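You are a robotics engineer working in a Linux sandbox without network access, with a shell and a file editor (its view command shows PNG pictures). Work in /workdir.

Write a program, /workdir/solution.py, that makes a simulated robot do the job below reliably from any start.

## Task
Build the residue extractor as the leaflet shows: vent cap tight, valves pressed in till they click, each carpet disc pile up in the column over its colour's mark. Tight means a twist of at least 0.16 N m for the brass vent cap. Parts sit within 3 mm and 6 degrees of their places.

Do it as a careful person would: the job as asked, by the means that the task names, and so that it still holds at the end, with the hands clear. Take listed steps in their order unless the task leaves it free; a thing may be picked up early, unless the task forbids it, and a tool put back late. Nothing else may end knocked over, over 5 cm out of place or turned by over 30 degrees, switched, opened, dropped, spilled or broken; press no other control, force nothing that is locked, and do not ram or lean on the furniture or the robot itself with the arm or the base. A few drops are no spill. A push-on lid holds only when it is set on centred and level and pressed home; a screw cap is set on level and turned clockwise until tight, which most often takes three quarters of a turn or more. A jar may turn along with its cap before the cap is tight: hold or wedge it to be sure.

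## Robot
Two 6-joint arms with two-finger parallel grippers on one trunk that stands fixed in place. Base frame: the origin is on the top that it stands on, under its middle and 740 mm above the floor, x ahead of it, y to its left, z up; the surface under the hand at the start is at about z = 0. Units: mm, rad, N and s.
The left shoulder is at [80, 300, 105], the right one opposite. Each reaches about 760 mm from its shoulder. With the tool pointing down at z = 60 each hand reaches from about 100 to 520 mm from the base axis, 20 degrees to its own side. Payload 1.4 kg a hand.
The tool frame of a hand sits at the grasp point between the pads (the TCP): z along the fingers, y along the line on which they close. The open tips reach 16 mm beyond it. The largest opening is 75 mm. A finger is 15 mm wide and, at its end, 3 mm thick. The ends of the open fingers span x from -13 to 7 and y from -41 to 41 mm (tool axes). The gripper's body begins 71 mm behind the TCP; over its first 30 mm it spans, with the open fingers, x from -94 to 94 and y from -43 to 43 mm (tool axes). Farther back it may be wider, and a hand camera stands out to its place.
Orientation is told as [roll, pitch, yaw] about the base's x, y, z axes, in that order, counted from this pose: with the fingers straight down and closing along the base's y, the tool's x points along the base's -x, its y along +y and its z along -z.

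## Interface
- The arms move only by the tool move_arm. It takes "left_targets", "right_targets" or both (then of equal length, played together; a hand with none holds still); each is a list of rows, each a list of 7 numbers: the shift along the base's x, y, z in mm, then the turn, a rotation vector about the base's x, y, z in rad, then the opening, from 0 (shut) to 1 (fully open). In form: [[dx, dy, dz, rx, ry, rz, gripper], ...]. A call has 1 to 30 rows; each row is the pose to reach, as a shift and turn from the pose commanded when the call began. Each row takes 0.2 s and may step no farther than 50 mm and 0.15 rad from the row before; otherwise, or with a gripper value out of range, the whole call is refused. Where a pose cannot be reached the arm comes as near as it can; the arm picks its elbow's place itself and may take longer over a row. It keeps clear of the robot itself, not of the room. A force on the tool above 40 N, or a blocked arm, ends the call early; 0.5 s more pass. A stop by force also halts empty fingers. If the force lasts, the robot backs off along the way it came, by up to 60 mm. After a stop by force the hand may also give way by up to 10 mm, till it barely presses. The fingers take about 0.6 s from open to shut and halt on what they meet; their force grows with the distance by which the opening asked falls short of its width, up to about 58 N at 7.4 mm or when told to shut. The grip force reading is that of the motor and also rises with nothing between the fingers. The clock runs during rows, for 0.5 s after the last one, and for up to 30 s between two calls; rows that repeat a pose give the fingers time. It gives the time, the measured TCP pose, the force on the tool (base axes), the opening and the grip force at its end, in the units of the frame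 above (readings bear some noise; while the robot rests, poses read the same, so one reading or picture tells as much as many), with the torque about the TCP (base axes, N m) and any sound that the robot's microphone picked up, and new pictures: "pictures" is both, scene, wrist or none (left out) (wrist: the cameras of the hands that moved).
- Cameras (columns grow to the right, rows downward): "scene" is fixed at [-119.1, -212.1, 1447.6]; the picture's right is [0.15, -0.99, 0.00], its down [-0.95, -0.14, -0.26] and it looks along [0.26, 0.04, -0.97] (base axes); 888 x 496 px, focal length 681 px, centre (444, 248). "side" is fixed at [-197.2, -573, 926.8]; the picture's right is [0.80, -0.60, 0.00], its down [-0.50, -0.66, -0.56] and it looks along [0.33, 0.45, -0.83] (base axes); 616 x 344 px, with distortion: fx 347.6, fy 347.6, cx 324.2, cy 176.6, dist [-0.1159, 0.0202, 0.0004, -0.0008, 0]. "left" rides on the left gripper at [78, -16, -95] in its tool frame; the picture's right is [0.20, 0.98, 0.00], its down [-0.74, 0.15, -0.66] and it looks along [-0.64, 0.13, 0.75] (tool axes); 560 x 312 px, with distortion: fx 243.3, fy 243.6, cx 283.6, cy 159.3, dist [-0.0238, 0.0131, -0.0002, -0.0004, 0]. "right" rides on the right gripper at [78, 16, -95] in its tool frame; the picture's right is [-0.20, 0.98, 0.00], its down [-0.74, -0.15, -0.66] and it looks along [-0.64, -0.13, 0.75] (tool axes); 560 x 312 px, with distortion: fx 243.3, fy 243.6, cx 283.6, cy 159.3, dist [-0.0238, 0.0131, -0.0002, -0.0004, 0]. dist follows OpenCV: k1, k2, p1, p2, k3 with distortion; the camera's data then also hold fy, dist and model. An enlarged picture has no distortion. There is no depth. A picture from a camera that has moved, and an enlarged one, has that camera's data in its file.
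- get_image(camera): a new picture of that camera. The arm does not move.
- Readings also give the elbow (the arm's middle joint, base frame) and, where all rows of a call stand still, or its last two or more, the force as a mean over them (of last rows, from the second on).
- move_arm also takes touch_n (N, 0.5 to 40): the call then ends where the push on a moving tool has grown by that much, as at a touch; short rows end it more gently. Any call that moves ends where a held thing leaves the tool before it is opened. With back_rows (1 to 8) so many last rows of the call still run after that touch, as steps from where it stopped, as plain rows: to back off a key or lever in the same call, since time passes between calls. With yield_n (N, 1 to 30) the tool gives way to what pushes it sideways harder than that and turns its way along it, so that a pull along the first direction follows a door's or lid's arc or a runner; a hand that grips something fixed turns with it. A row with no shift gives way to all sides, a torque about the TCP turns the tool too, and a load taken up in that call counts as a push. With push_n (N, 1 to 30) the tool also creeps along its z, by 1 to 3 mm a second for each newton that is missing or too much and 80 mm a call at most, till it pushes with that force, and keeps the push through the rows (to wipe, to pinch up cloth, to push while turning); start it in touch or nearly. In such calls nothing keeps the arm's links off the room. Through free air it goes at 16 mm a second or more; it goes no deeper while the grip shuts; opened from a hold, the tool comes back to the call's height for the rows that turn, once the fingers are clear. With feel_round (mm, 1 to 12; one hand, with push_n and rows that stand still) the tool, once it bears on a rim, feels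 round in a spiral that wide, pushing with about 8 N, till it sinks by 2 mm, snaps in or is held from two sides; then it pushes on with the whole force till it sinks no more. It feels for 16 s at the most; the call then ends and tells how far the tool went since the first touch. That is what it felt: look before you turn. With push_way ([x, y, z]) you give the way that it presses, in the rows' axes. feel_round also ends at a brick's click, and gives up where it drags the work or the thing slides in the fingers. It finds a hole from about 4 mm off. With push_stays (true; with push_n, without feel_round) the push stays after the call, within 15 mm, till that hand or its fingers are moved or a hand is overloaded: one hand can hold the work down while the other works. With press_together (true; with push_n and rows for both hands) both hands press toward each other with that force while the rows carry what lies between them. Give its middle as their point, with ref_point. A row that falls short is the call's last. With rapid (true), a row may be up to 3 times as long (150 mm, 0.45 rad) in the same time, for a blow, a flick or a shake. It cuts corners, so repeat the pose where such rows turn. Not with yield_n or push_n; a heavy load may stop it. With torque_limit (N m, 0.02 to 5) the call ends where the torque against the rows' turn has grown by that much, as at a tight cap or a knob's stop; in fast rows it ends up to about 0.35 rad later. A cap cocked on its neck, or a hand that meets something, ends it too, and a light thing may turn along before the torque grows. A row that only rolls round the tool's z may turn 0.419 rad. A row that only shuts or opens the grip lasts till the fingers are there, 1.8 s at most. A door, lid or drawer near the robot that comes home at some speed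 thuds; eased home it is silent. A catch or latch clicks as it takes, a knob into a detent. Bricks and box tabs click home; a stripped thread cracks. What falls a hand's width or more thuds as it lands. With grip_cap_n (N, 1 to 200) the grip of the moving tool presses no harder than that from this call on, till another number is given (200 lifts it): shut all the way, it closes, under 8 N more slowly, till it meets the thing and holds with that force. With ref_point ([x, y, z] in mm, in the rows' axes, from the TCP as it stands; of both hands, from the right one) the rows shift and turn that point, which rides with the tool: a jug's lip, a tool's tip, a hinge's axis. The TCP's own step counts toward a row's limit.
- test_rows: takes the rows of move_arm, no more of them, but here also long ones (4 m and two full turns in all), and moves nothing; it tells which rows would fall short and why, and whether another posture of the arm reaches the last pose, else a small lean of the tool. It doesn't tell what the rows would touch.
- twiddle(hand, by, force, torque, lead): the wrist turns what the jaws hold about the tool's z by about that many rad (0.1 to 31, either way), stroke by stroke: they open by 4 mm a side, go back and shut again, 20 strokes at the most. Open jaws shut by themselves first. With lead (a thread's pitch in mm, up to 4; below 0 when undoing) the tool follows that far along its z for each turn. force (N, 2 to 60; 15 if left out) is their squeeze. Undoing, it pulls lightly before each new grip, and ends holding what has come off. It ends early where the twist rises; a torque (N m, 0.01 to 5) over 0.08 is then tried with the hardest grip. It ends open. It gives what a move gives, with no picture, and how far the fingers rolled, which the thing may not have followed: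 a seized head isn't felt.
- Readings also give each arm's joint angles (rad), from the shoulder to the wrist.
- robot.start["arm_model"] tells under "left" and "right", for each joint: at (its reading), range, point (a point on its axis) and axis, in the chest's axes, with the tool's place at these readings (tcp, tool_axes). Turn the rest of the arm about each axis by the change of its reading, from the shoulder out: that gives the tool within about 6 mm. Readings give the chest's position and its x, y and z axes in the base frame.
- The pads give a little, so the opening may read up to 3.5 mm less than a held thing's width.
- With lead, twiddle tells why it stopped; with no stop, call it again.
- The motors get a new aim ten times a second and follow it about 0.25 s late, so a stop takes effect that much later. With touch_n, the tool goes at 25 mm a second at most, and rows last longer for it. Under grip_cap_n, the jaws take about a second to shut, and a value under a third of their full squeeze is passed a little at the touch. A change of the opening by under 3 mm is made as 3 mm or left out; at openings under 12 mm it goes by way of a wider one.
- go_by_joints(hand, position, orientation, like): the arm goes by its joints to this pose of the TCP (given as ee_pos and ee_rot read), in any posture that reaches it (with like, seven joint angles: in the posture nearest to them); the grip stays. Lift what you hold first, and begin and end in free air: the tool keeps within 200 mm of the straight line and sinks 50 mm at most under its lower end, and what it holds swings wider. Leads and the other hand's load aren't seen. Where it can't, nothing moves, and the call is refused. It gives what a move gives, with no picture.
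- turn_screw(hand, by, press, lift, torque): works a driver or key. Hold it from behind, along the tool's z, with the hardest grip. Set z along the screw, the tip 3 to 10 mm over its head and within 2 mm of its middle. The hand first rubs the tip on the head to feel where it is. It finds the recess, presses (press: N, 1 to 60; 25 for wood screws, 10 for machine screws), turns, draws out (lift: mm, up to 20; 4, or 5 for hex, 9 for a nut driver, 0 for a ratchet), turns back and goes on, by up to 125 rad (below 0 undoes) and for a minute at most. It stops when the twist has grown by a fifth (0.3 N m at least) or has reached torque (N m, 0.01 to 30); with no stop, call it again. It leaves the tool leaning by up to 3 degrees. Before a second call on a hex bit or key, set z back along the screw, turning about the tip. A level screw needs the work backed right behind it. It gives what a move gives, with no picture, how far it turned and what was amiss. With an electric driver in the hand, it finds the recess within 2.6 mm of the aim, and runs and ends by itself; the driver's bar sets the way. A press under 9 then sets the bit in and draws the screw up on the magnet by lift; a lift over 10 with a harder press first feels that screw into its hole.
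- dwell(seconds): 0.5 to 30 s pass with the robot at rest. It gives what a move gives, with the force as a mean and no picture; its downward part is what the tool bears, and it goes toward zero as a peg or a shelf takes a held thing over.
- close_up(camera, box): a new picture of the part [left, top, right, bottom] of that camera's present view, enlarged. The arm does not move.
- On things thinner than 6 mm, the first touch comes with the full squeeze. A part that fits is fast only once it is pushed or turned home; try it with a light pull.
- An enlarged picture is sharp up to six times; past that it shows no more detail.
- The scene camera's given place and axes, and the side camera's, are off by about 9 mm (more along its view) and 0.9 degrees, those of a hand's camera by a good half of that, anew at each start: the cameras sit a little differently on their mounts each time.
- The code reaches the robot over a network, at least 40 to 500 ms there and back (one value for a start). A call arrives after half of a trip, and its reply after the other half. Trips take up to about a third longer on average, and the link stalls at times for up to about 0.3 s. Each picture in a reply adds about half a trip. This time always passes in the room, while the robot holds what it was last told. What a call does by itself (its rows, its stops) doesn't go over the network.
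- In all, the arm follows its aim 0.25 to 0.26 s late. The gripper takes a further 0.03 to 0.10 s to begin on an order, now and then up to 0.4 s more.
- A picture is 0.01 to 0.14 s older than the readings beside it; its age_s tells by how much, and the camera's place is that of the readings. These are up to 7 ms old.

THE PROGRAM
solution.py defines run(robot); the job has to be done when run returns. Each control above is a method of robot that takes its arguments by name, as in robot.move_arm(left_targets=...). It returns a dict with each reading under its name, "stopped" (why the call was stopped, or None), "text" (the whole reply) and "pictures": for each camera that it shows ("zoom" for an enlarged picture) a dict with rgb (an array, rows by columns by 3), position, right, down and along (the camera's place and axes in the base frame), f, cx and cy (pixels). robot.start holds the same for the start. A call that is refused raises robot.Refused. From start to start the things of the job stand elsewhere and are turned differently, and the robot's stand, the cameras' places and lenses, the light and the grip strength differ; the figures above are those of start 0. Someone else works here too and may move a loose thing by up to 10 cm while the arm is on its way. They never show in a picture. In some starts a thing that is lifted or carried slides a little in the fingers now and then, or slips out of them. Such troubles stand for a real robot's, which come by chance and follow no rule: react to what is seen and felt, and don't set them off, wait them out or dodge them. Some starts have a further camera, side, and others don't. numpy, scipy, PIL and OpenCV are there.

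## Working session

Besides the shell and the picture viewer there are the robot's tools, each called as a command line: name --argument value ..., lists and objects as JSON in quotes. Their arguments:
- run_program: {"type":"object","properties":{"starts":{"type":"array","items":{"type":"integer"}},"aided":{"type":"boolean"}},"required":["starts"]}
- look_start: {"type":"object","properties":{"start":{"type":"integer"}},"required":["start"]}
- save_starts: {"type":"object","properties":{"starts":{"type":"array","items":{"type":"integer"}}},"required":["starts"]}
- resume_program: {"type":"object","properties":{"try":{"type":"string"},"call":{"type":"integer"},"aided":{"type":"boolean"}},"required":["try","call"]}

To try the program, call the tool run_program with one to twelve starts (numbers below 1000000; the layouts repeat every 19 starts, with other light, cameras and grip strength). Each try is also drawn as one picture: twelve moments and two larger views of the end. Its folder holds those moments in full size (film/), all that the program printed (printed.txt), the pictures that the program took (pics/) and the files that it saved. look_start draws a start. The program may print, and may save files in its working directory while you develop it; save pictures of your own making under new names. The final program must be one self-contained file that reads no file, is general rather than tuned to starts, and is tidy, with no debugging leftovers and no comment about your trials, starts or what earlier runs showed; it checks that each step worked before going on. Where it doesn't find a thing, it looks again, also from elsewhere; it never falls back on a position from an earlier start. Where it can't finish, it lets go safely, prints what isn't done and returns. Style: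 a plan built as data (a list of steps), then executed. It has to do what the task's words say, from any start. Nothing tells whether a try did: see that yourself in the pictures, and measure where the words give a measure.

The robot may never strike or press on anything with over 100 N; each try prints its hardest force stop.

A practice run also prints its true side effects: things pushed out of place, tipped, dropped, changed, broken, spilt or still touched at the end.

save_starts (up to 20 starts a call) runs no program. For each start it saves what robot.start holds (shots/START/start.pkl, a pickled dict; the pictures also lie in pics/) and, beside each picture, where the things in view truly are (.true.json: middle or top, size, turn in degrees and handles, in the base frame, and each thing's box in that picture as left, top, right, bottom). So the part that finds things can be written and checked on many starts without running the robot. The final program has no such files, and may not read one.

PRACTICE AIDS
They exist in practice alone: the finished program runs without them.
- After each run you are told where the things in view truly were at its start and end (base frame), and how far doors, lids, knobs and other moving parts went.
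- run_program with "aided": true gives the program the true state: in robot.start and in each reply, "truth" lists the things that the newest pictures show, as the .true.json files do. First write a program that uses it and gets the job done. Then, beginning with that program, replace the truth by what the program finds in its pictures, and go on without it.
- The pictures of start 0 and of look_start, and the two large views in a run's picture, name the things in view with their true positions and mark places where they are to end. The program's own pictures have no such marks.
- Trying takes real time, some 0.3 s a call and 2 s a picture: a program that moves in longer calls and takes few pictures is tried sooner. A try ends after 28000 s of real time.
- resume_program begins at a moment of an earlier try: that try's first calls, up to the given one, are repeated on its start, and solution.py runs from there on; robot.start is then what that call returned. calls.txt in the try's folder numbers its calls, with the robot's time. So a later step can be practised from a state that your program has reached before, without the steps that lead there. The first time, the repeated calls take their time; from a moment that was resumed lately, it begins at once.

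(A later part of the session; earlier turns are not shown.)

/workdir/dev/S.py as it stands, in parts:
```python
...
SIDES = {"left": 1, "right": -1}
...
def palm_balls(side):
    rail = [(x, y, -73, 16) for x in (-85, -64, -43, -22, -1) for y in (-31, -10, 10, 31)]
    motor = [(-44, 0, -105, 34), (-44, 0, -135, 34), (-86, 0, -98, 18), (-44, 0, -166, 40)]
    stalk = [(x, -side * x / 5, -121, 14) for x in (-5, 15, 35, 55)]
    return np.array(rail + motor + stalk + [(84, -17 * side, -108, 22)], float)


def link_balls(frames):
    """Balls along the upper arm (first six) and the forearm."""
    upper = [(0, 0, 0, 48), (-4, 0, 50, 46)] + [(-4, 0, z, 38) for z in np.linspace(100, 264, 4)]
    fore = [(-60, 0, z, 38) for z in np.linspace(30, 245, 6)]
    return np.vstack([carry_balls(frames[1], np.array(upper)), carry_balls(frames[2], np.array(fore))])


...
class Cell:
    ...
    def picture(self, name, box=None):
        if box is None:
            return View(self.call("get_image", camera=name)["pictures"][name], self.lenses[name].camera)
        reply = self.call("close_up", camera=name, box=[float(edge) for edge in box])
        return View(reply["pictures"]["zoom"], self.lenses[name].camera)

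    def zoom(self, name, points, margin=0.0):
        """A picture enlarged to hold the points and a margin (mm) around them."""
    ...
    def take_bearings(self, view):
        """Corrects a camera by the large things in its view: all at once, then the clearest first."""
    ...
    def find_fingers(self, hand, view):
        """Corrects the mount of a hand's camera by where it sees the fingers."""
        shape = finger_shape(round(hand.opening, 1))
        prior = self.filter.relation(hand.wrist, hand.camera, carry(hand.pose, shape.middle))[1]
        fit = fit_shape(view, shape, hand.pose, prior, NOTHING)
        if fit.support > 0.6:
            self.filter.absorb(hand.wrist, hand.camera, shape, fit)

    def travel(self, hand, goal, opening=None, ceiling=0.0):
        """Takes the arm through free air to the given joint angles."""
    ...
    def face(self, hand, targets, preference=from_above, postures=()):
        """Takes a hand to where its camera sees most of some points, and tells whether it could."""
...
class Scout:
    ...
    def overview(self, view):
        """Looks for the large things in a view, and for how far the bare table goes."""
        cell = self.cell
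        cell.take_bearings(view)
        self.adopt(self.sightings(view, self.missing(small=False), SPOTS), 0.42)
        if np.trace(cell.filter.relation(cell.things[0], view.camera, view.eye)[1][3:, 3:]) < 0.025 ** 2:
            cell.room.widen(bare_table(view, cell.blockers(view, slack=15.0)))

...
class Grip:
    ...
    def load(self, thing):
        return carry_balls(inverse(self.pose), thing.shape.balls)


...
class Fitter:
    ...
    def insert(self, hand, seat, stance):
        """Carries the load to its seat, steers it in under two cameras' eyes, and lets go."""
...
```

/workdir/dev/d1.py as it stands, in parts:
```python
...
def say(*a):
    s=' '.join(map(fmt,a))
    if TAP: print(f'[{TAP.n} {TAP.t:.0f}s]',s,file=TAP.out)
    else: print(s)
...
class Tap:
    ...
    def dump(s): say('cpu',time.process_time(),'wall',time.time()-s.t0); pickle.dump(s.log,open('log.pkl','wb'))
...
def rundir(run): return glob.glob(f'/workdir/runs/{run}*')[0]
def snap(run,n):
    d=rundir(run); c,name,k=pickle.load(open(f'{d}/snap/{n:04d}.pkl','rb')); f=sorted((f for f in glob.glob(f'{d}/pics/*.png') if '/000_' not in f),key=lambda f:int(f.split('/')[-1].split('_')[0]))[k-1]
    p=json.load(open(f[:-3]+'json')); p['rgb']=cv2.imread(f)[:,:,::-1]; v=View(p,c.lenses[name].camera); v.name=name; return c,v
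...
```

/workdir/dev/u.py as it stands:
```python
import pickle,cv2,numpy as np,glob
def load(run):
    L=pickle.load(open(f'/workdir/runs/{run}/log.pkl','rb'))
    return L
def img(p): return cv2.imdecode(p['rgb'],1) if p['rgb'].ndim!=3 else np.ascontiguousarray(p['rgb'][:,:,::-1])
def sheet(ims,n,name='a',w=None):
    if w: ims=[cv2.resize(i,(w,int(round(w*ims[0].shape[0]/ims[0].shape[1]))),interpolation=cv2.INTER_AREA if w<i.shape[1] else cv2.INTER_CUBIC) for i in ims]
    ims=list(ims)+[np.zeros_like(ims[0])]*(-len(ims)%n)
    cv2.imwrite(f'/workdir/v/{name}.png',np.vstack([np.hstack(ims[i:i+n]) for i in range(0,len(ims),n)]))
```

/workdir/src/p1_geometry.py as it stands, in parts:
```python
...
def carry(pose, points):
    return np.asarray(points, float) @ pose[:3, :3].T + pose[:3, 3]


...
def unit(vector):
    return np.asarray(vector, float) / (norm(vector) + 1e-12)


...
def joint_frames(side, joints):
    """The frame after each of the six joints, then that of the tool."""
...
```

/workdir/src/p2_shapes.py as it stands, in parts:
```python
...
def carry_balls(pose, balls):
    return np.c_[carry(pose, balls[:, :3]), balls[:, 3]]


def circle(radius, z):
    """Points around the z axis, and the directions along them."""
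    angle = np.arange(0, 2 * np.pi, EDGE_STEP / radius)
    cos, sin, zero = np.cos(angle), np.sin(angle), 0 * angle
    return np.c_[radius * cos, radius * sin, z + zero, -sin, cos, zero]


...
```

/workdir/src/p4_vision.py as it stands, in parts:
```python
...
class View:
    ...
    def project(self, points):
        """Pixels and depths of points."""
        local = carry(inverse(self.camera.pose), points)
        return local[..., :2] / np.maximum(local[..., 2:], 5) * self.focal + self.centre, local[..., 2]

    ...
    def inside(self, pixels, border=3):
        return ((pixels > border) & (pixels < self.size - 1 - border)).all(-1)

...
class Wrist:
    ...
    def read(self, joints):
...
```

```bash
cd /workdir/dev; cat > t92.py <<'E'
from d1 import *
ims=[]
for run in ('024_start235','024_start231','024_start239','024_start242'):
    d=rundir(run)
    for f in sorted(glob.glob(d+'/snap/*.pkl'))[40:]:
        c,name,k=pickle.load(open(f,'rb'))
        if name not in SIDES: continue
        h=[x for x in c.hands if x.name!=name][0]; fr=joint_frames(h.side,h.joints); lens=c.lenses[name]
        p,z=lens.project(np.array([fr[5][:3,3],fr[6][:3,3]]))
        if lens.inside(p,35).all() and z[0]<380 and abs(unit(lens.eye-fr[5][:3,3])@fr[6][:3,1])>.7:
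            c,v=snap(run,int(f[-8:-4]))
            if abs(v.focal-lens.focal)>5: continue
            im=cv2.resize(np.ascontiguousarray(v.image[:,:,::-1]),None,fx=3,fy=3,interpolation=cv2.INTER_CUBIC); im=np.clip(im*1.0,0,255); im=(255*(im/255)**.6).astype(np.uint8)
            B=np.vstack([carry_balls(fr[-1],palm_balls(h.side)),link_balls(fr)[-2:]]); P,Z=v.project(B[:,:3])
            for q,zz,b in zip(P,Z,B): cv2.circle(im,tuple((q*3).astype(int)),int(b[3]*v.focal/zz*3),(0,0,255),1)
            x,y=(p.mean(0)*3).astype(int); x=np.clip(x-440,0,1680-880); y=np.clip(y-300,0,936-600); ims.append(im[y:y+600,x:x+880]); print(run,f[-8:]); break
print(len(ims)); sheet(ims[:4],2,'a',w=880)
E
python t92.py
```

```text
024_start235 0095.pkl
024_start231 0269.pkl
024_start242 0227.pkl
3
```

View /workdir/v/a.png

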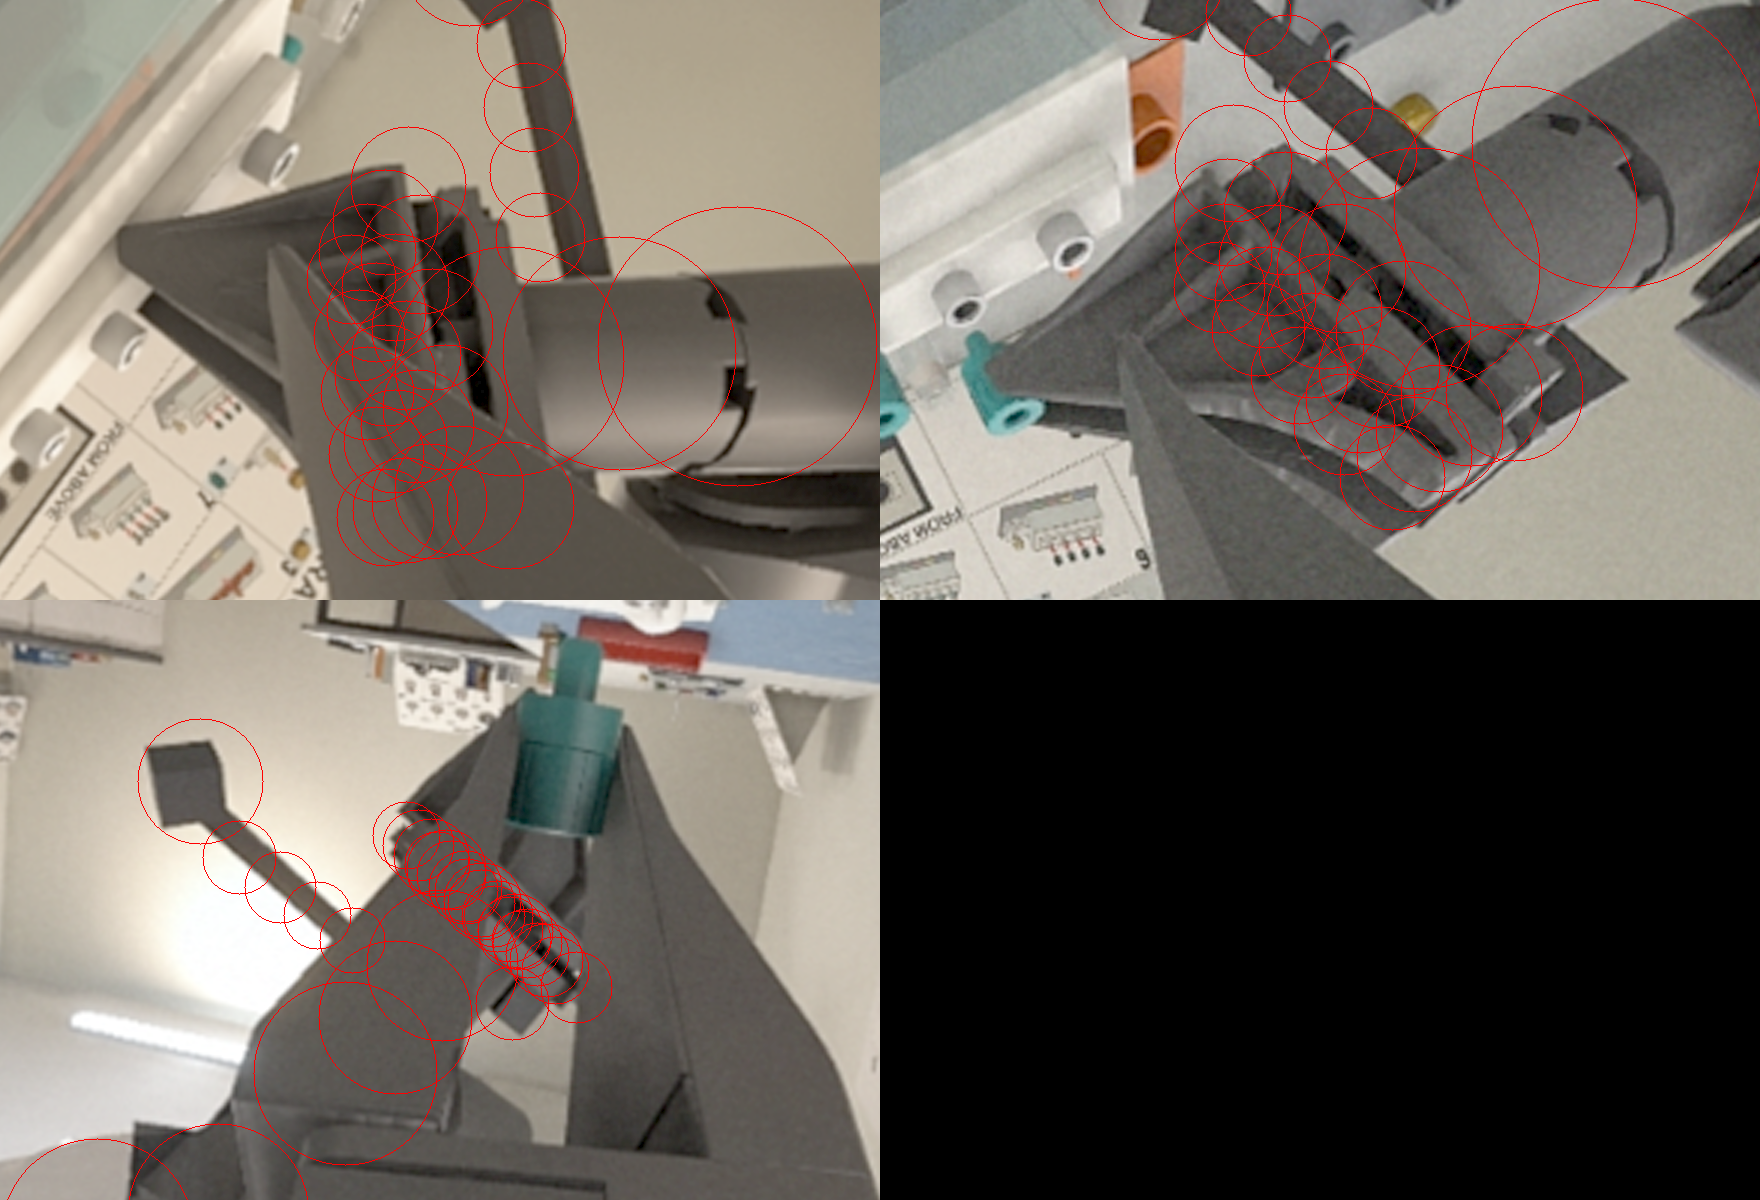

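```bash
cd /workdir/dev; cat > t92.py <<'E'
from d1 import *
ims=[];C=[]
for run in ('024_start235','024_start231','024_start239','024_start242','024_start237','024_start238','023_start214','023_start222'):
    d=rundir(run)
    for f in sorted(glob.glob(d+'/snap/*.pkl'))[30::1]:
        try: c,name,k=pickle.load(open(f,'rb'))
        except Exception: continue
        if name not in SIDES: continue
        h=[x for x in c.hands if x.name!=name][0]; fr=joint_frames(h.side,h.joints); lens=c.lenses[name]
        p,z=lens.project(np.array([fr[5][:3,3],fr[3][:3,3],carry(fr[3],(-90,0,74))]))
        w=unit(lens.eye-fr[5][:3,3])@fr[3][:3,:3]
        if lens.inside(p,20).all() and z[0]<520: C.append((run,int(f[-8:-4]),w,z[0]))
pickle.dump(C,open('/tmp/C.pkl','wb')); print(len(C))
E
python t92.py; cat > t93.py <<'E'
from d1 import *
C=pickle.load(open('/tmp/C.pkl','rb')); ims=[]; used=[]
for key in (lambda c:-c[2][1]+c[3]/2000,lambda c:c[2][1]+c[3]/2000,lambda c:c[2][0]+c[3]/2000,lambda c:-abs(c[2][2])+c[3]/2000):
    for run,n,w,z in sorted(C,key=key)[:60]:
        c,v=snap(run,n); name=v.name; lens=c.lenses[name]
        if abs(v.focal-lens.focal)>5: continue
        h=[x for x in c.hands if x.name!=name][0]; fr=joint_frames(h.side,h.joints); K=4
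        im=cv2.resize(np.ascontiguousarray(v.image[:,:,::-1]),None,fx=K,fy=K,interpolation=cv2.INTER_CUBIC); im=(255*(im/255)**.55).astype(np.uint8)
        B=np.vstack([carry_balls(fr[-1],palm_balls(h.side)[20:24]),link_balls(fr)[6:]]); P,Z=v.project(B[:,:3])
        for q,zz,b in zip(P,Z,B): cv2.circle(im,tuple((q*K).astype(int)),int(b[3]*v.focal/zz*K),(0,0,255),1)
        for x in range(-100,41,20):
            q=v.project(carry(fr[3],(x,0,74)))[0]*K; cv2.circle(im,tuple(q.astype(int)),3,(0,255,0) if x else (255,0,0),-1)
        x,y=(v.project(fr[5][:3,3])[0]*K).astype(int); x=np.clip(x-400,0,560*K-800); y=np.clip(y-280,0,312*K-560); ims.append(im[y:y+560,x:x+800]); print(run,n,w,z); break
sheet(ims[:4],2,'a',w=800)
E
python t93.py
```

```text
155
024_start231 1188 [ 0.53  0.84 -0.15] 329.5677665691336
023_start222 1305 [-0.08 -0.68  0.73] 246.91207692155103
024_start231 928 [-0.35 -0.61  0.71] 327.37646128142825
024_start231 268 [-0.08  0.01  1.  ] 302.9648070057099
```

View /workdir/v/a.png

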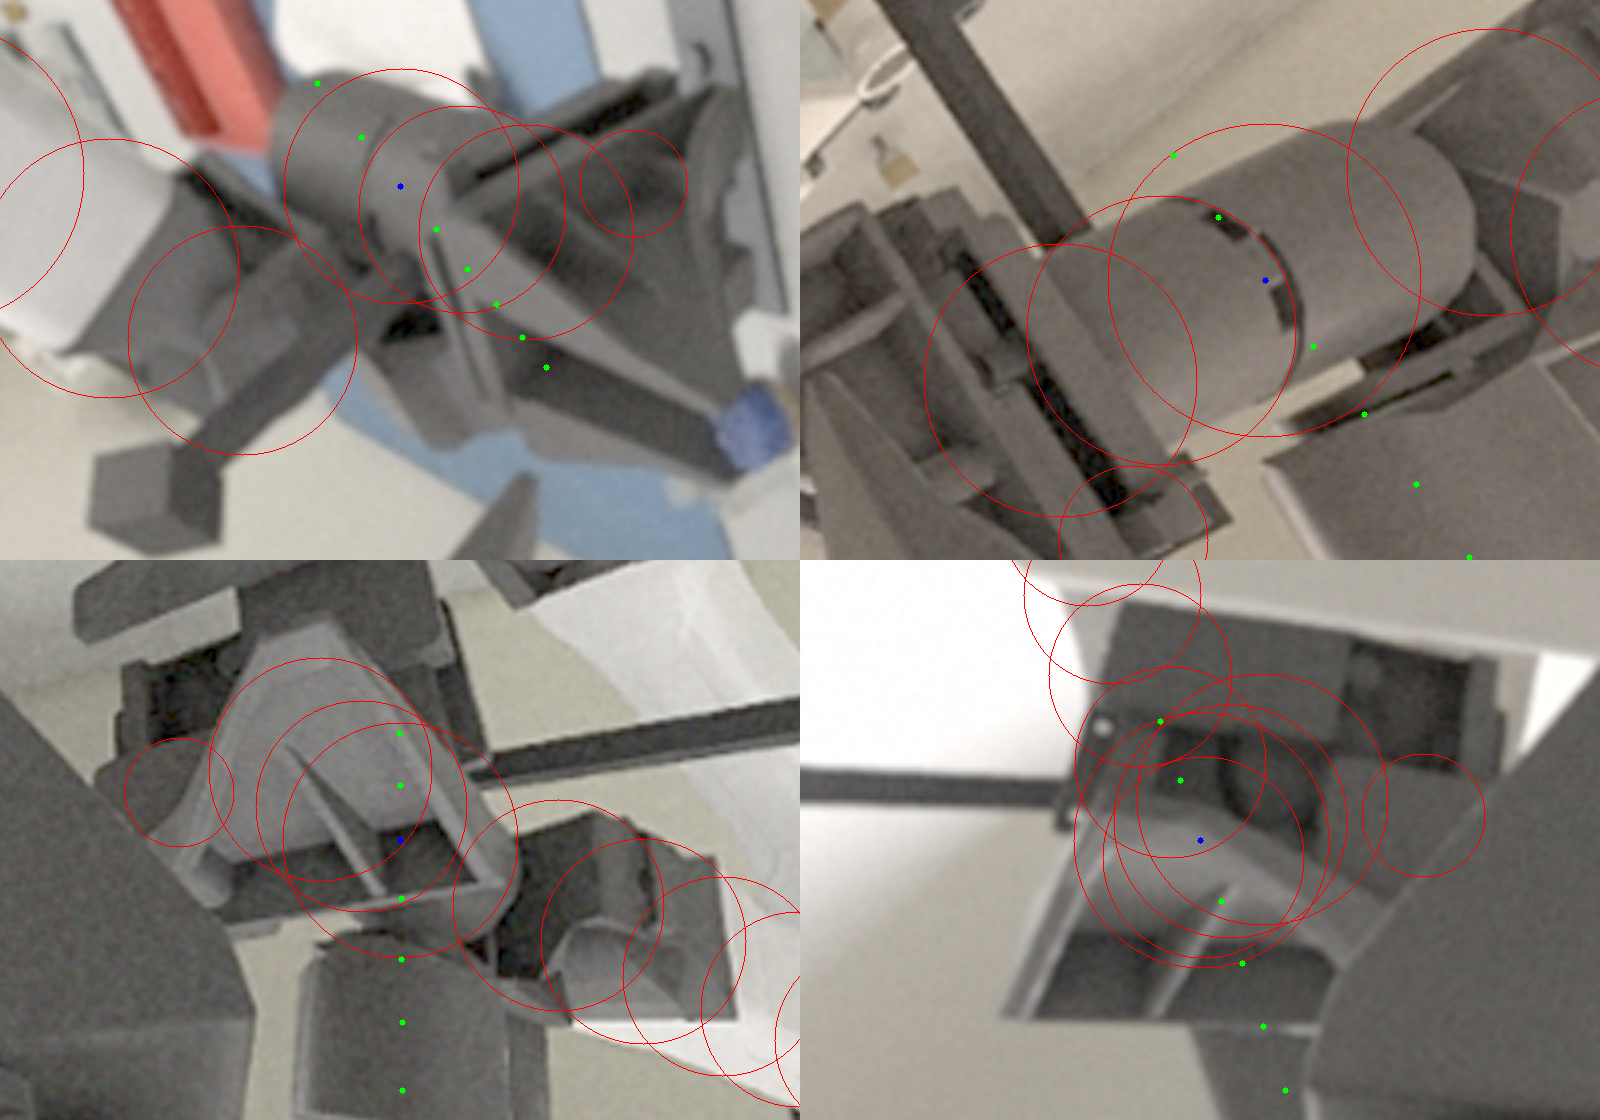

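```bash
cd /workdir; cp solution.py dev/wrapper_keep.py; cat > solution.py <<'E'
import sys; sys.path.insert(0,'/workdir/dev')
import d2
from d2 import *
def run(robot):
    tap=Tap(robot); job=Job(tap); c=job.cell; s=job.scout
    try:
        for n in c.fixed: s.overview(c.lenses[n])
        L,R=c.hands
        for q in ([-0.2,0.1,1.45,0.6,0,0],[-0.2,0.1,1.45,1.3,0,0]):
            c.travel(L,np.array(q),ceiling=75)
            p=joint_frames(1,L.joints)[3][:3,3]
            for way in ([0,-1,0.35],[0.7,-.7,.4]):
                VP=S.VIEWPOINTS
                if c.face(R,p[None]+[[0,-45,0]],lambda j,w:12*norm(w-unit(way),axis=1)):
                    v=c.picture('right'); c.find_fingers(R,v); c.take_bearings(v); c.picture('right'); c.zoom('right',p[None],150); say('SHOT')
            c.zoom('scene',p[None],150); say('SHOT')
    except Exception: print(traceback.format_exc())
    tap.dump()
E
```

```text
(no output)
```

run_program --starts '[0]'

```text
start 0: the program ran to its end; ended at 31 s after 23 calls; force stops 0; side effects: none; picture: runs/025_start0/film.png
truly, at the start (base frame, mm): orange vial rack middle [435.0, -8.0, 31.0], turned -83.0 degrees; white extractor lid middle [452.0, -270.0, 21.0], turned -80.0 degrees; collecting vial middle [157.0, -217.0, 28.0], turned -144.0 degrees; filter column middle [489.0, 264.0, 34.0], turned -159.0 degrees; blue carpet disc middle [206.0, -507.0, 7.0], turned -50.0 degrees; collecting vial middle [134.0, -425.0, 28.0], turned 143.0 degrees; filter column middle [402.0, 263.0, 34.0], turned 126.0 degrees; yellow carpet disc middle [401.0, -402.0, 10.0], turned -180.0 degrees; collecting vial middle [139.0, -99.0, 28.0], turned 180.0 degrees; filter column middle [222.0, 36.0, 34.0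], turned -166.0 degrees; red carpet disc middle [454.0, -411.0, 7.0], turned -65.0 degrees; collecting vial middle [244.0, -337.0, 28.0], turned -111.0 degrees; filter column middle [95.0, 114.0, 34.0], turned 6.0 degrees; green carpet disc middle [420.0, -458.0, 7.0], turned 37.0 degrees; teal flow valve middle [179.0, -35.0, 10.0], turned -144.0 degrees; teal flow valve middle [318.0, 69.0, 10.0], turned -85.0 degrees
truly, at the end (base frame, mm): orange vial rack middle [435.0, -8.0, 31.0], turned -83.0 degrees; white extractor lid middle [452.0, -270.0, 21.0], turned -80.0 degrees; collecting vial middle [157.0, -217.0, 28.0], turned -144.0 degrees; filter column middle [489.0, 264.0, 34.0], turned -159.0 degrees; blue carpet disc middle [206.0, -507.0, 7.0], turned -50.0 degrees; collecting vial middle [134.0, -425.0, 28.0], turned 143.0 degrees; filter column middle [402.0, 263.0, 34.0], turned 126.0 degrees; yellow carpet disc middle [401.0, -402.0, 10.0], turned -180.0 degrees; collecting vial middle [139.0, -99.0, 28.0], turned 180.0 degrees; filter column middle [222.0, 36.0, 34.0], turned -166.0 degrees; red carpet disc middle [454.0, -411.0, 7.0], turned -65.0 degrees; collecting vial middle [244.0, -337.0, 28.0], turned -111.0 degrees; filter column middle [95.0, 114.0, 34.0], turned 6.0 degrees; green carpet disc middle [420.0, -458.0, 7.0], turned 37.0 degrees; teal flow valve middle [179.0, -35.0, 10.0], turned -144.0 degrees; teal flow valve middle [318.0, 69.0, 10.0], turned -85.0 degrees
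```

```bash
cd /workdir/dev; cat > t93.py <<'E'
from d1 import *
import re
ims=[]
for n in re.findall(r'\[(\d+) \d+s\] SHOT',open(rundir('025')+'/out.txt').read()):
    c,v=snap('025',int(n)); h=c.hands[0]; fr=joint_frames(h.side,h.joints); K=880/v.size[0]
    im=cv2.resize(np.ascontiguousarray(v.image[:,:,::-1]),None,fx=K,fy=K,interpolation=cv2.INTER_CUBIC); im=(255*(im/255)**.55).astype(np.uint8)
    B=np.vstack([carry_balls(fr[-1],palm_balls(h.side)[20:25]),link_balls(fr)]); P,Z=v.project(B[:,:3])
    for q,zz,b in zip(P,Z,B): cv2.circle(im,tuple((q*K).astype(int)),int(b[3]*v.focal/zz*K),(0,0,255),1)
    for x in range(-100,41,20):
      for z in (0,74):
        q=v.project(carry(fr[3],(x,0,z)))[0]*K; cv2.circle(im,tuple(q.astype(int)),2,(0,255,0) if x else (255,255,0),-1)
    ims.append(im); print(n,v.name,unit(v.eye-fr[3][:3,3])@fr[3][:3,:3])
sheet(ims[:6],2,'a',w=880)
E
python t93.py
```

```text
8 right [-0.26 -0.96 -0.12]
12 right [-0.31 -0.94 -0.15]
13 scene [-0.53 -0.45 -0.72]
18 right [-0.16 -0.94 -0.29]
22 right [-0.15 -0.94 -0.3 ]
23 scene [ 0.04 -0.45 -0.89]
```

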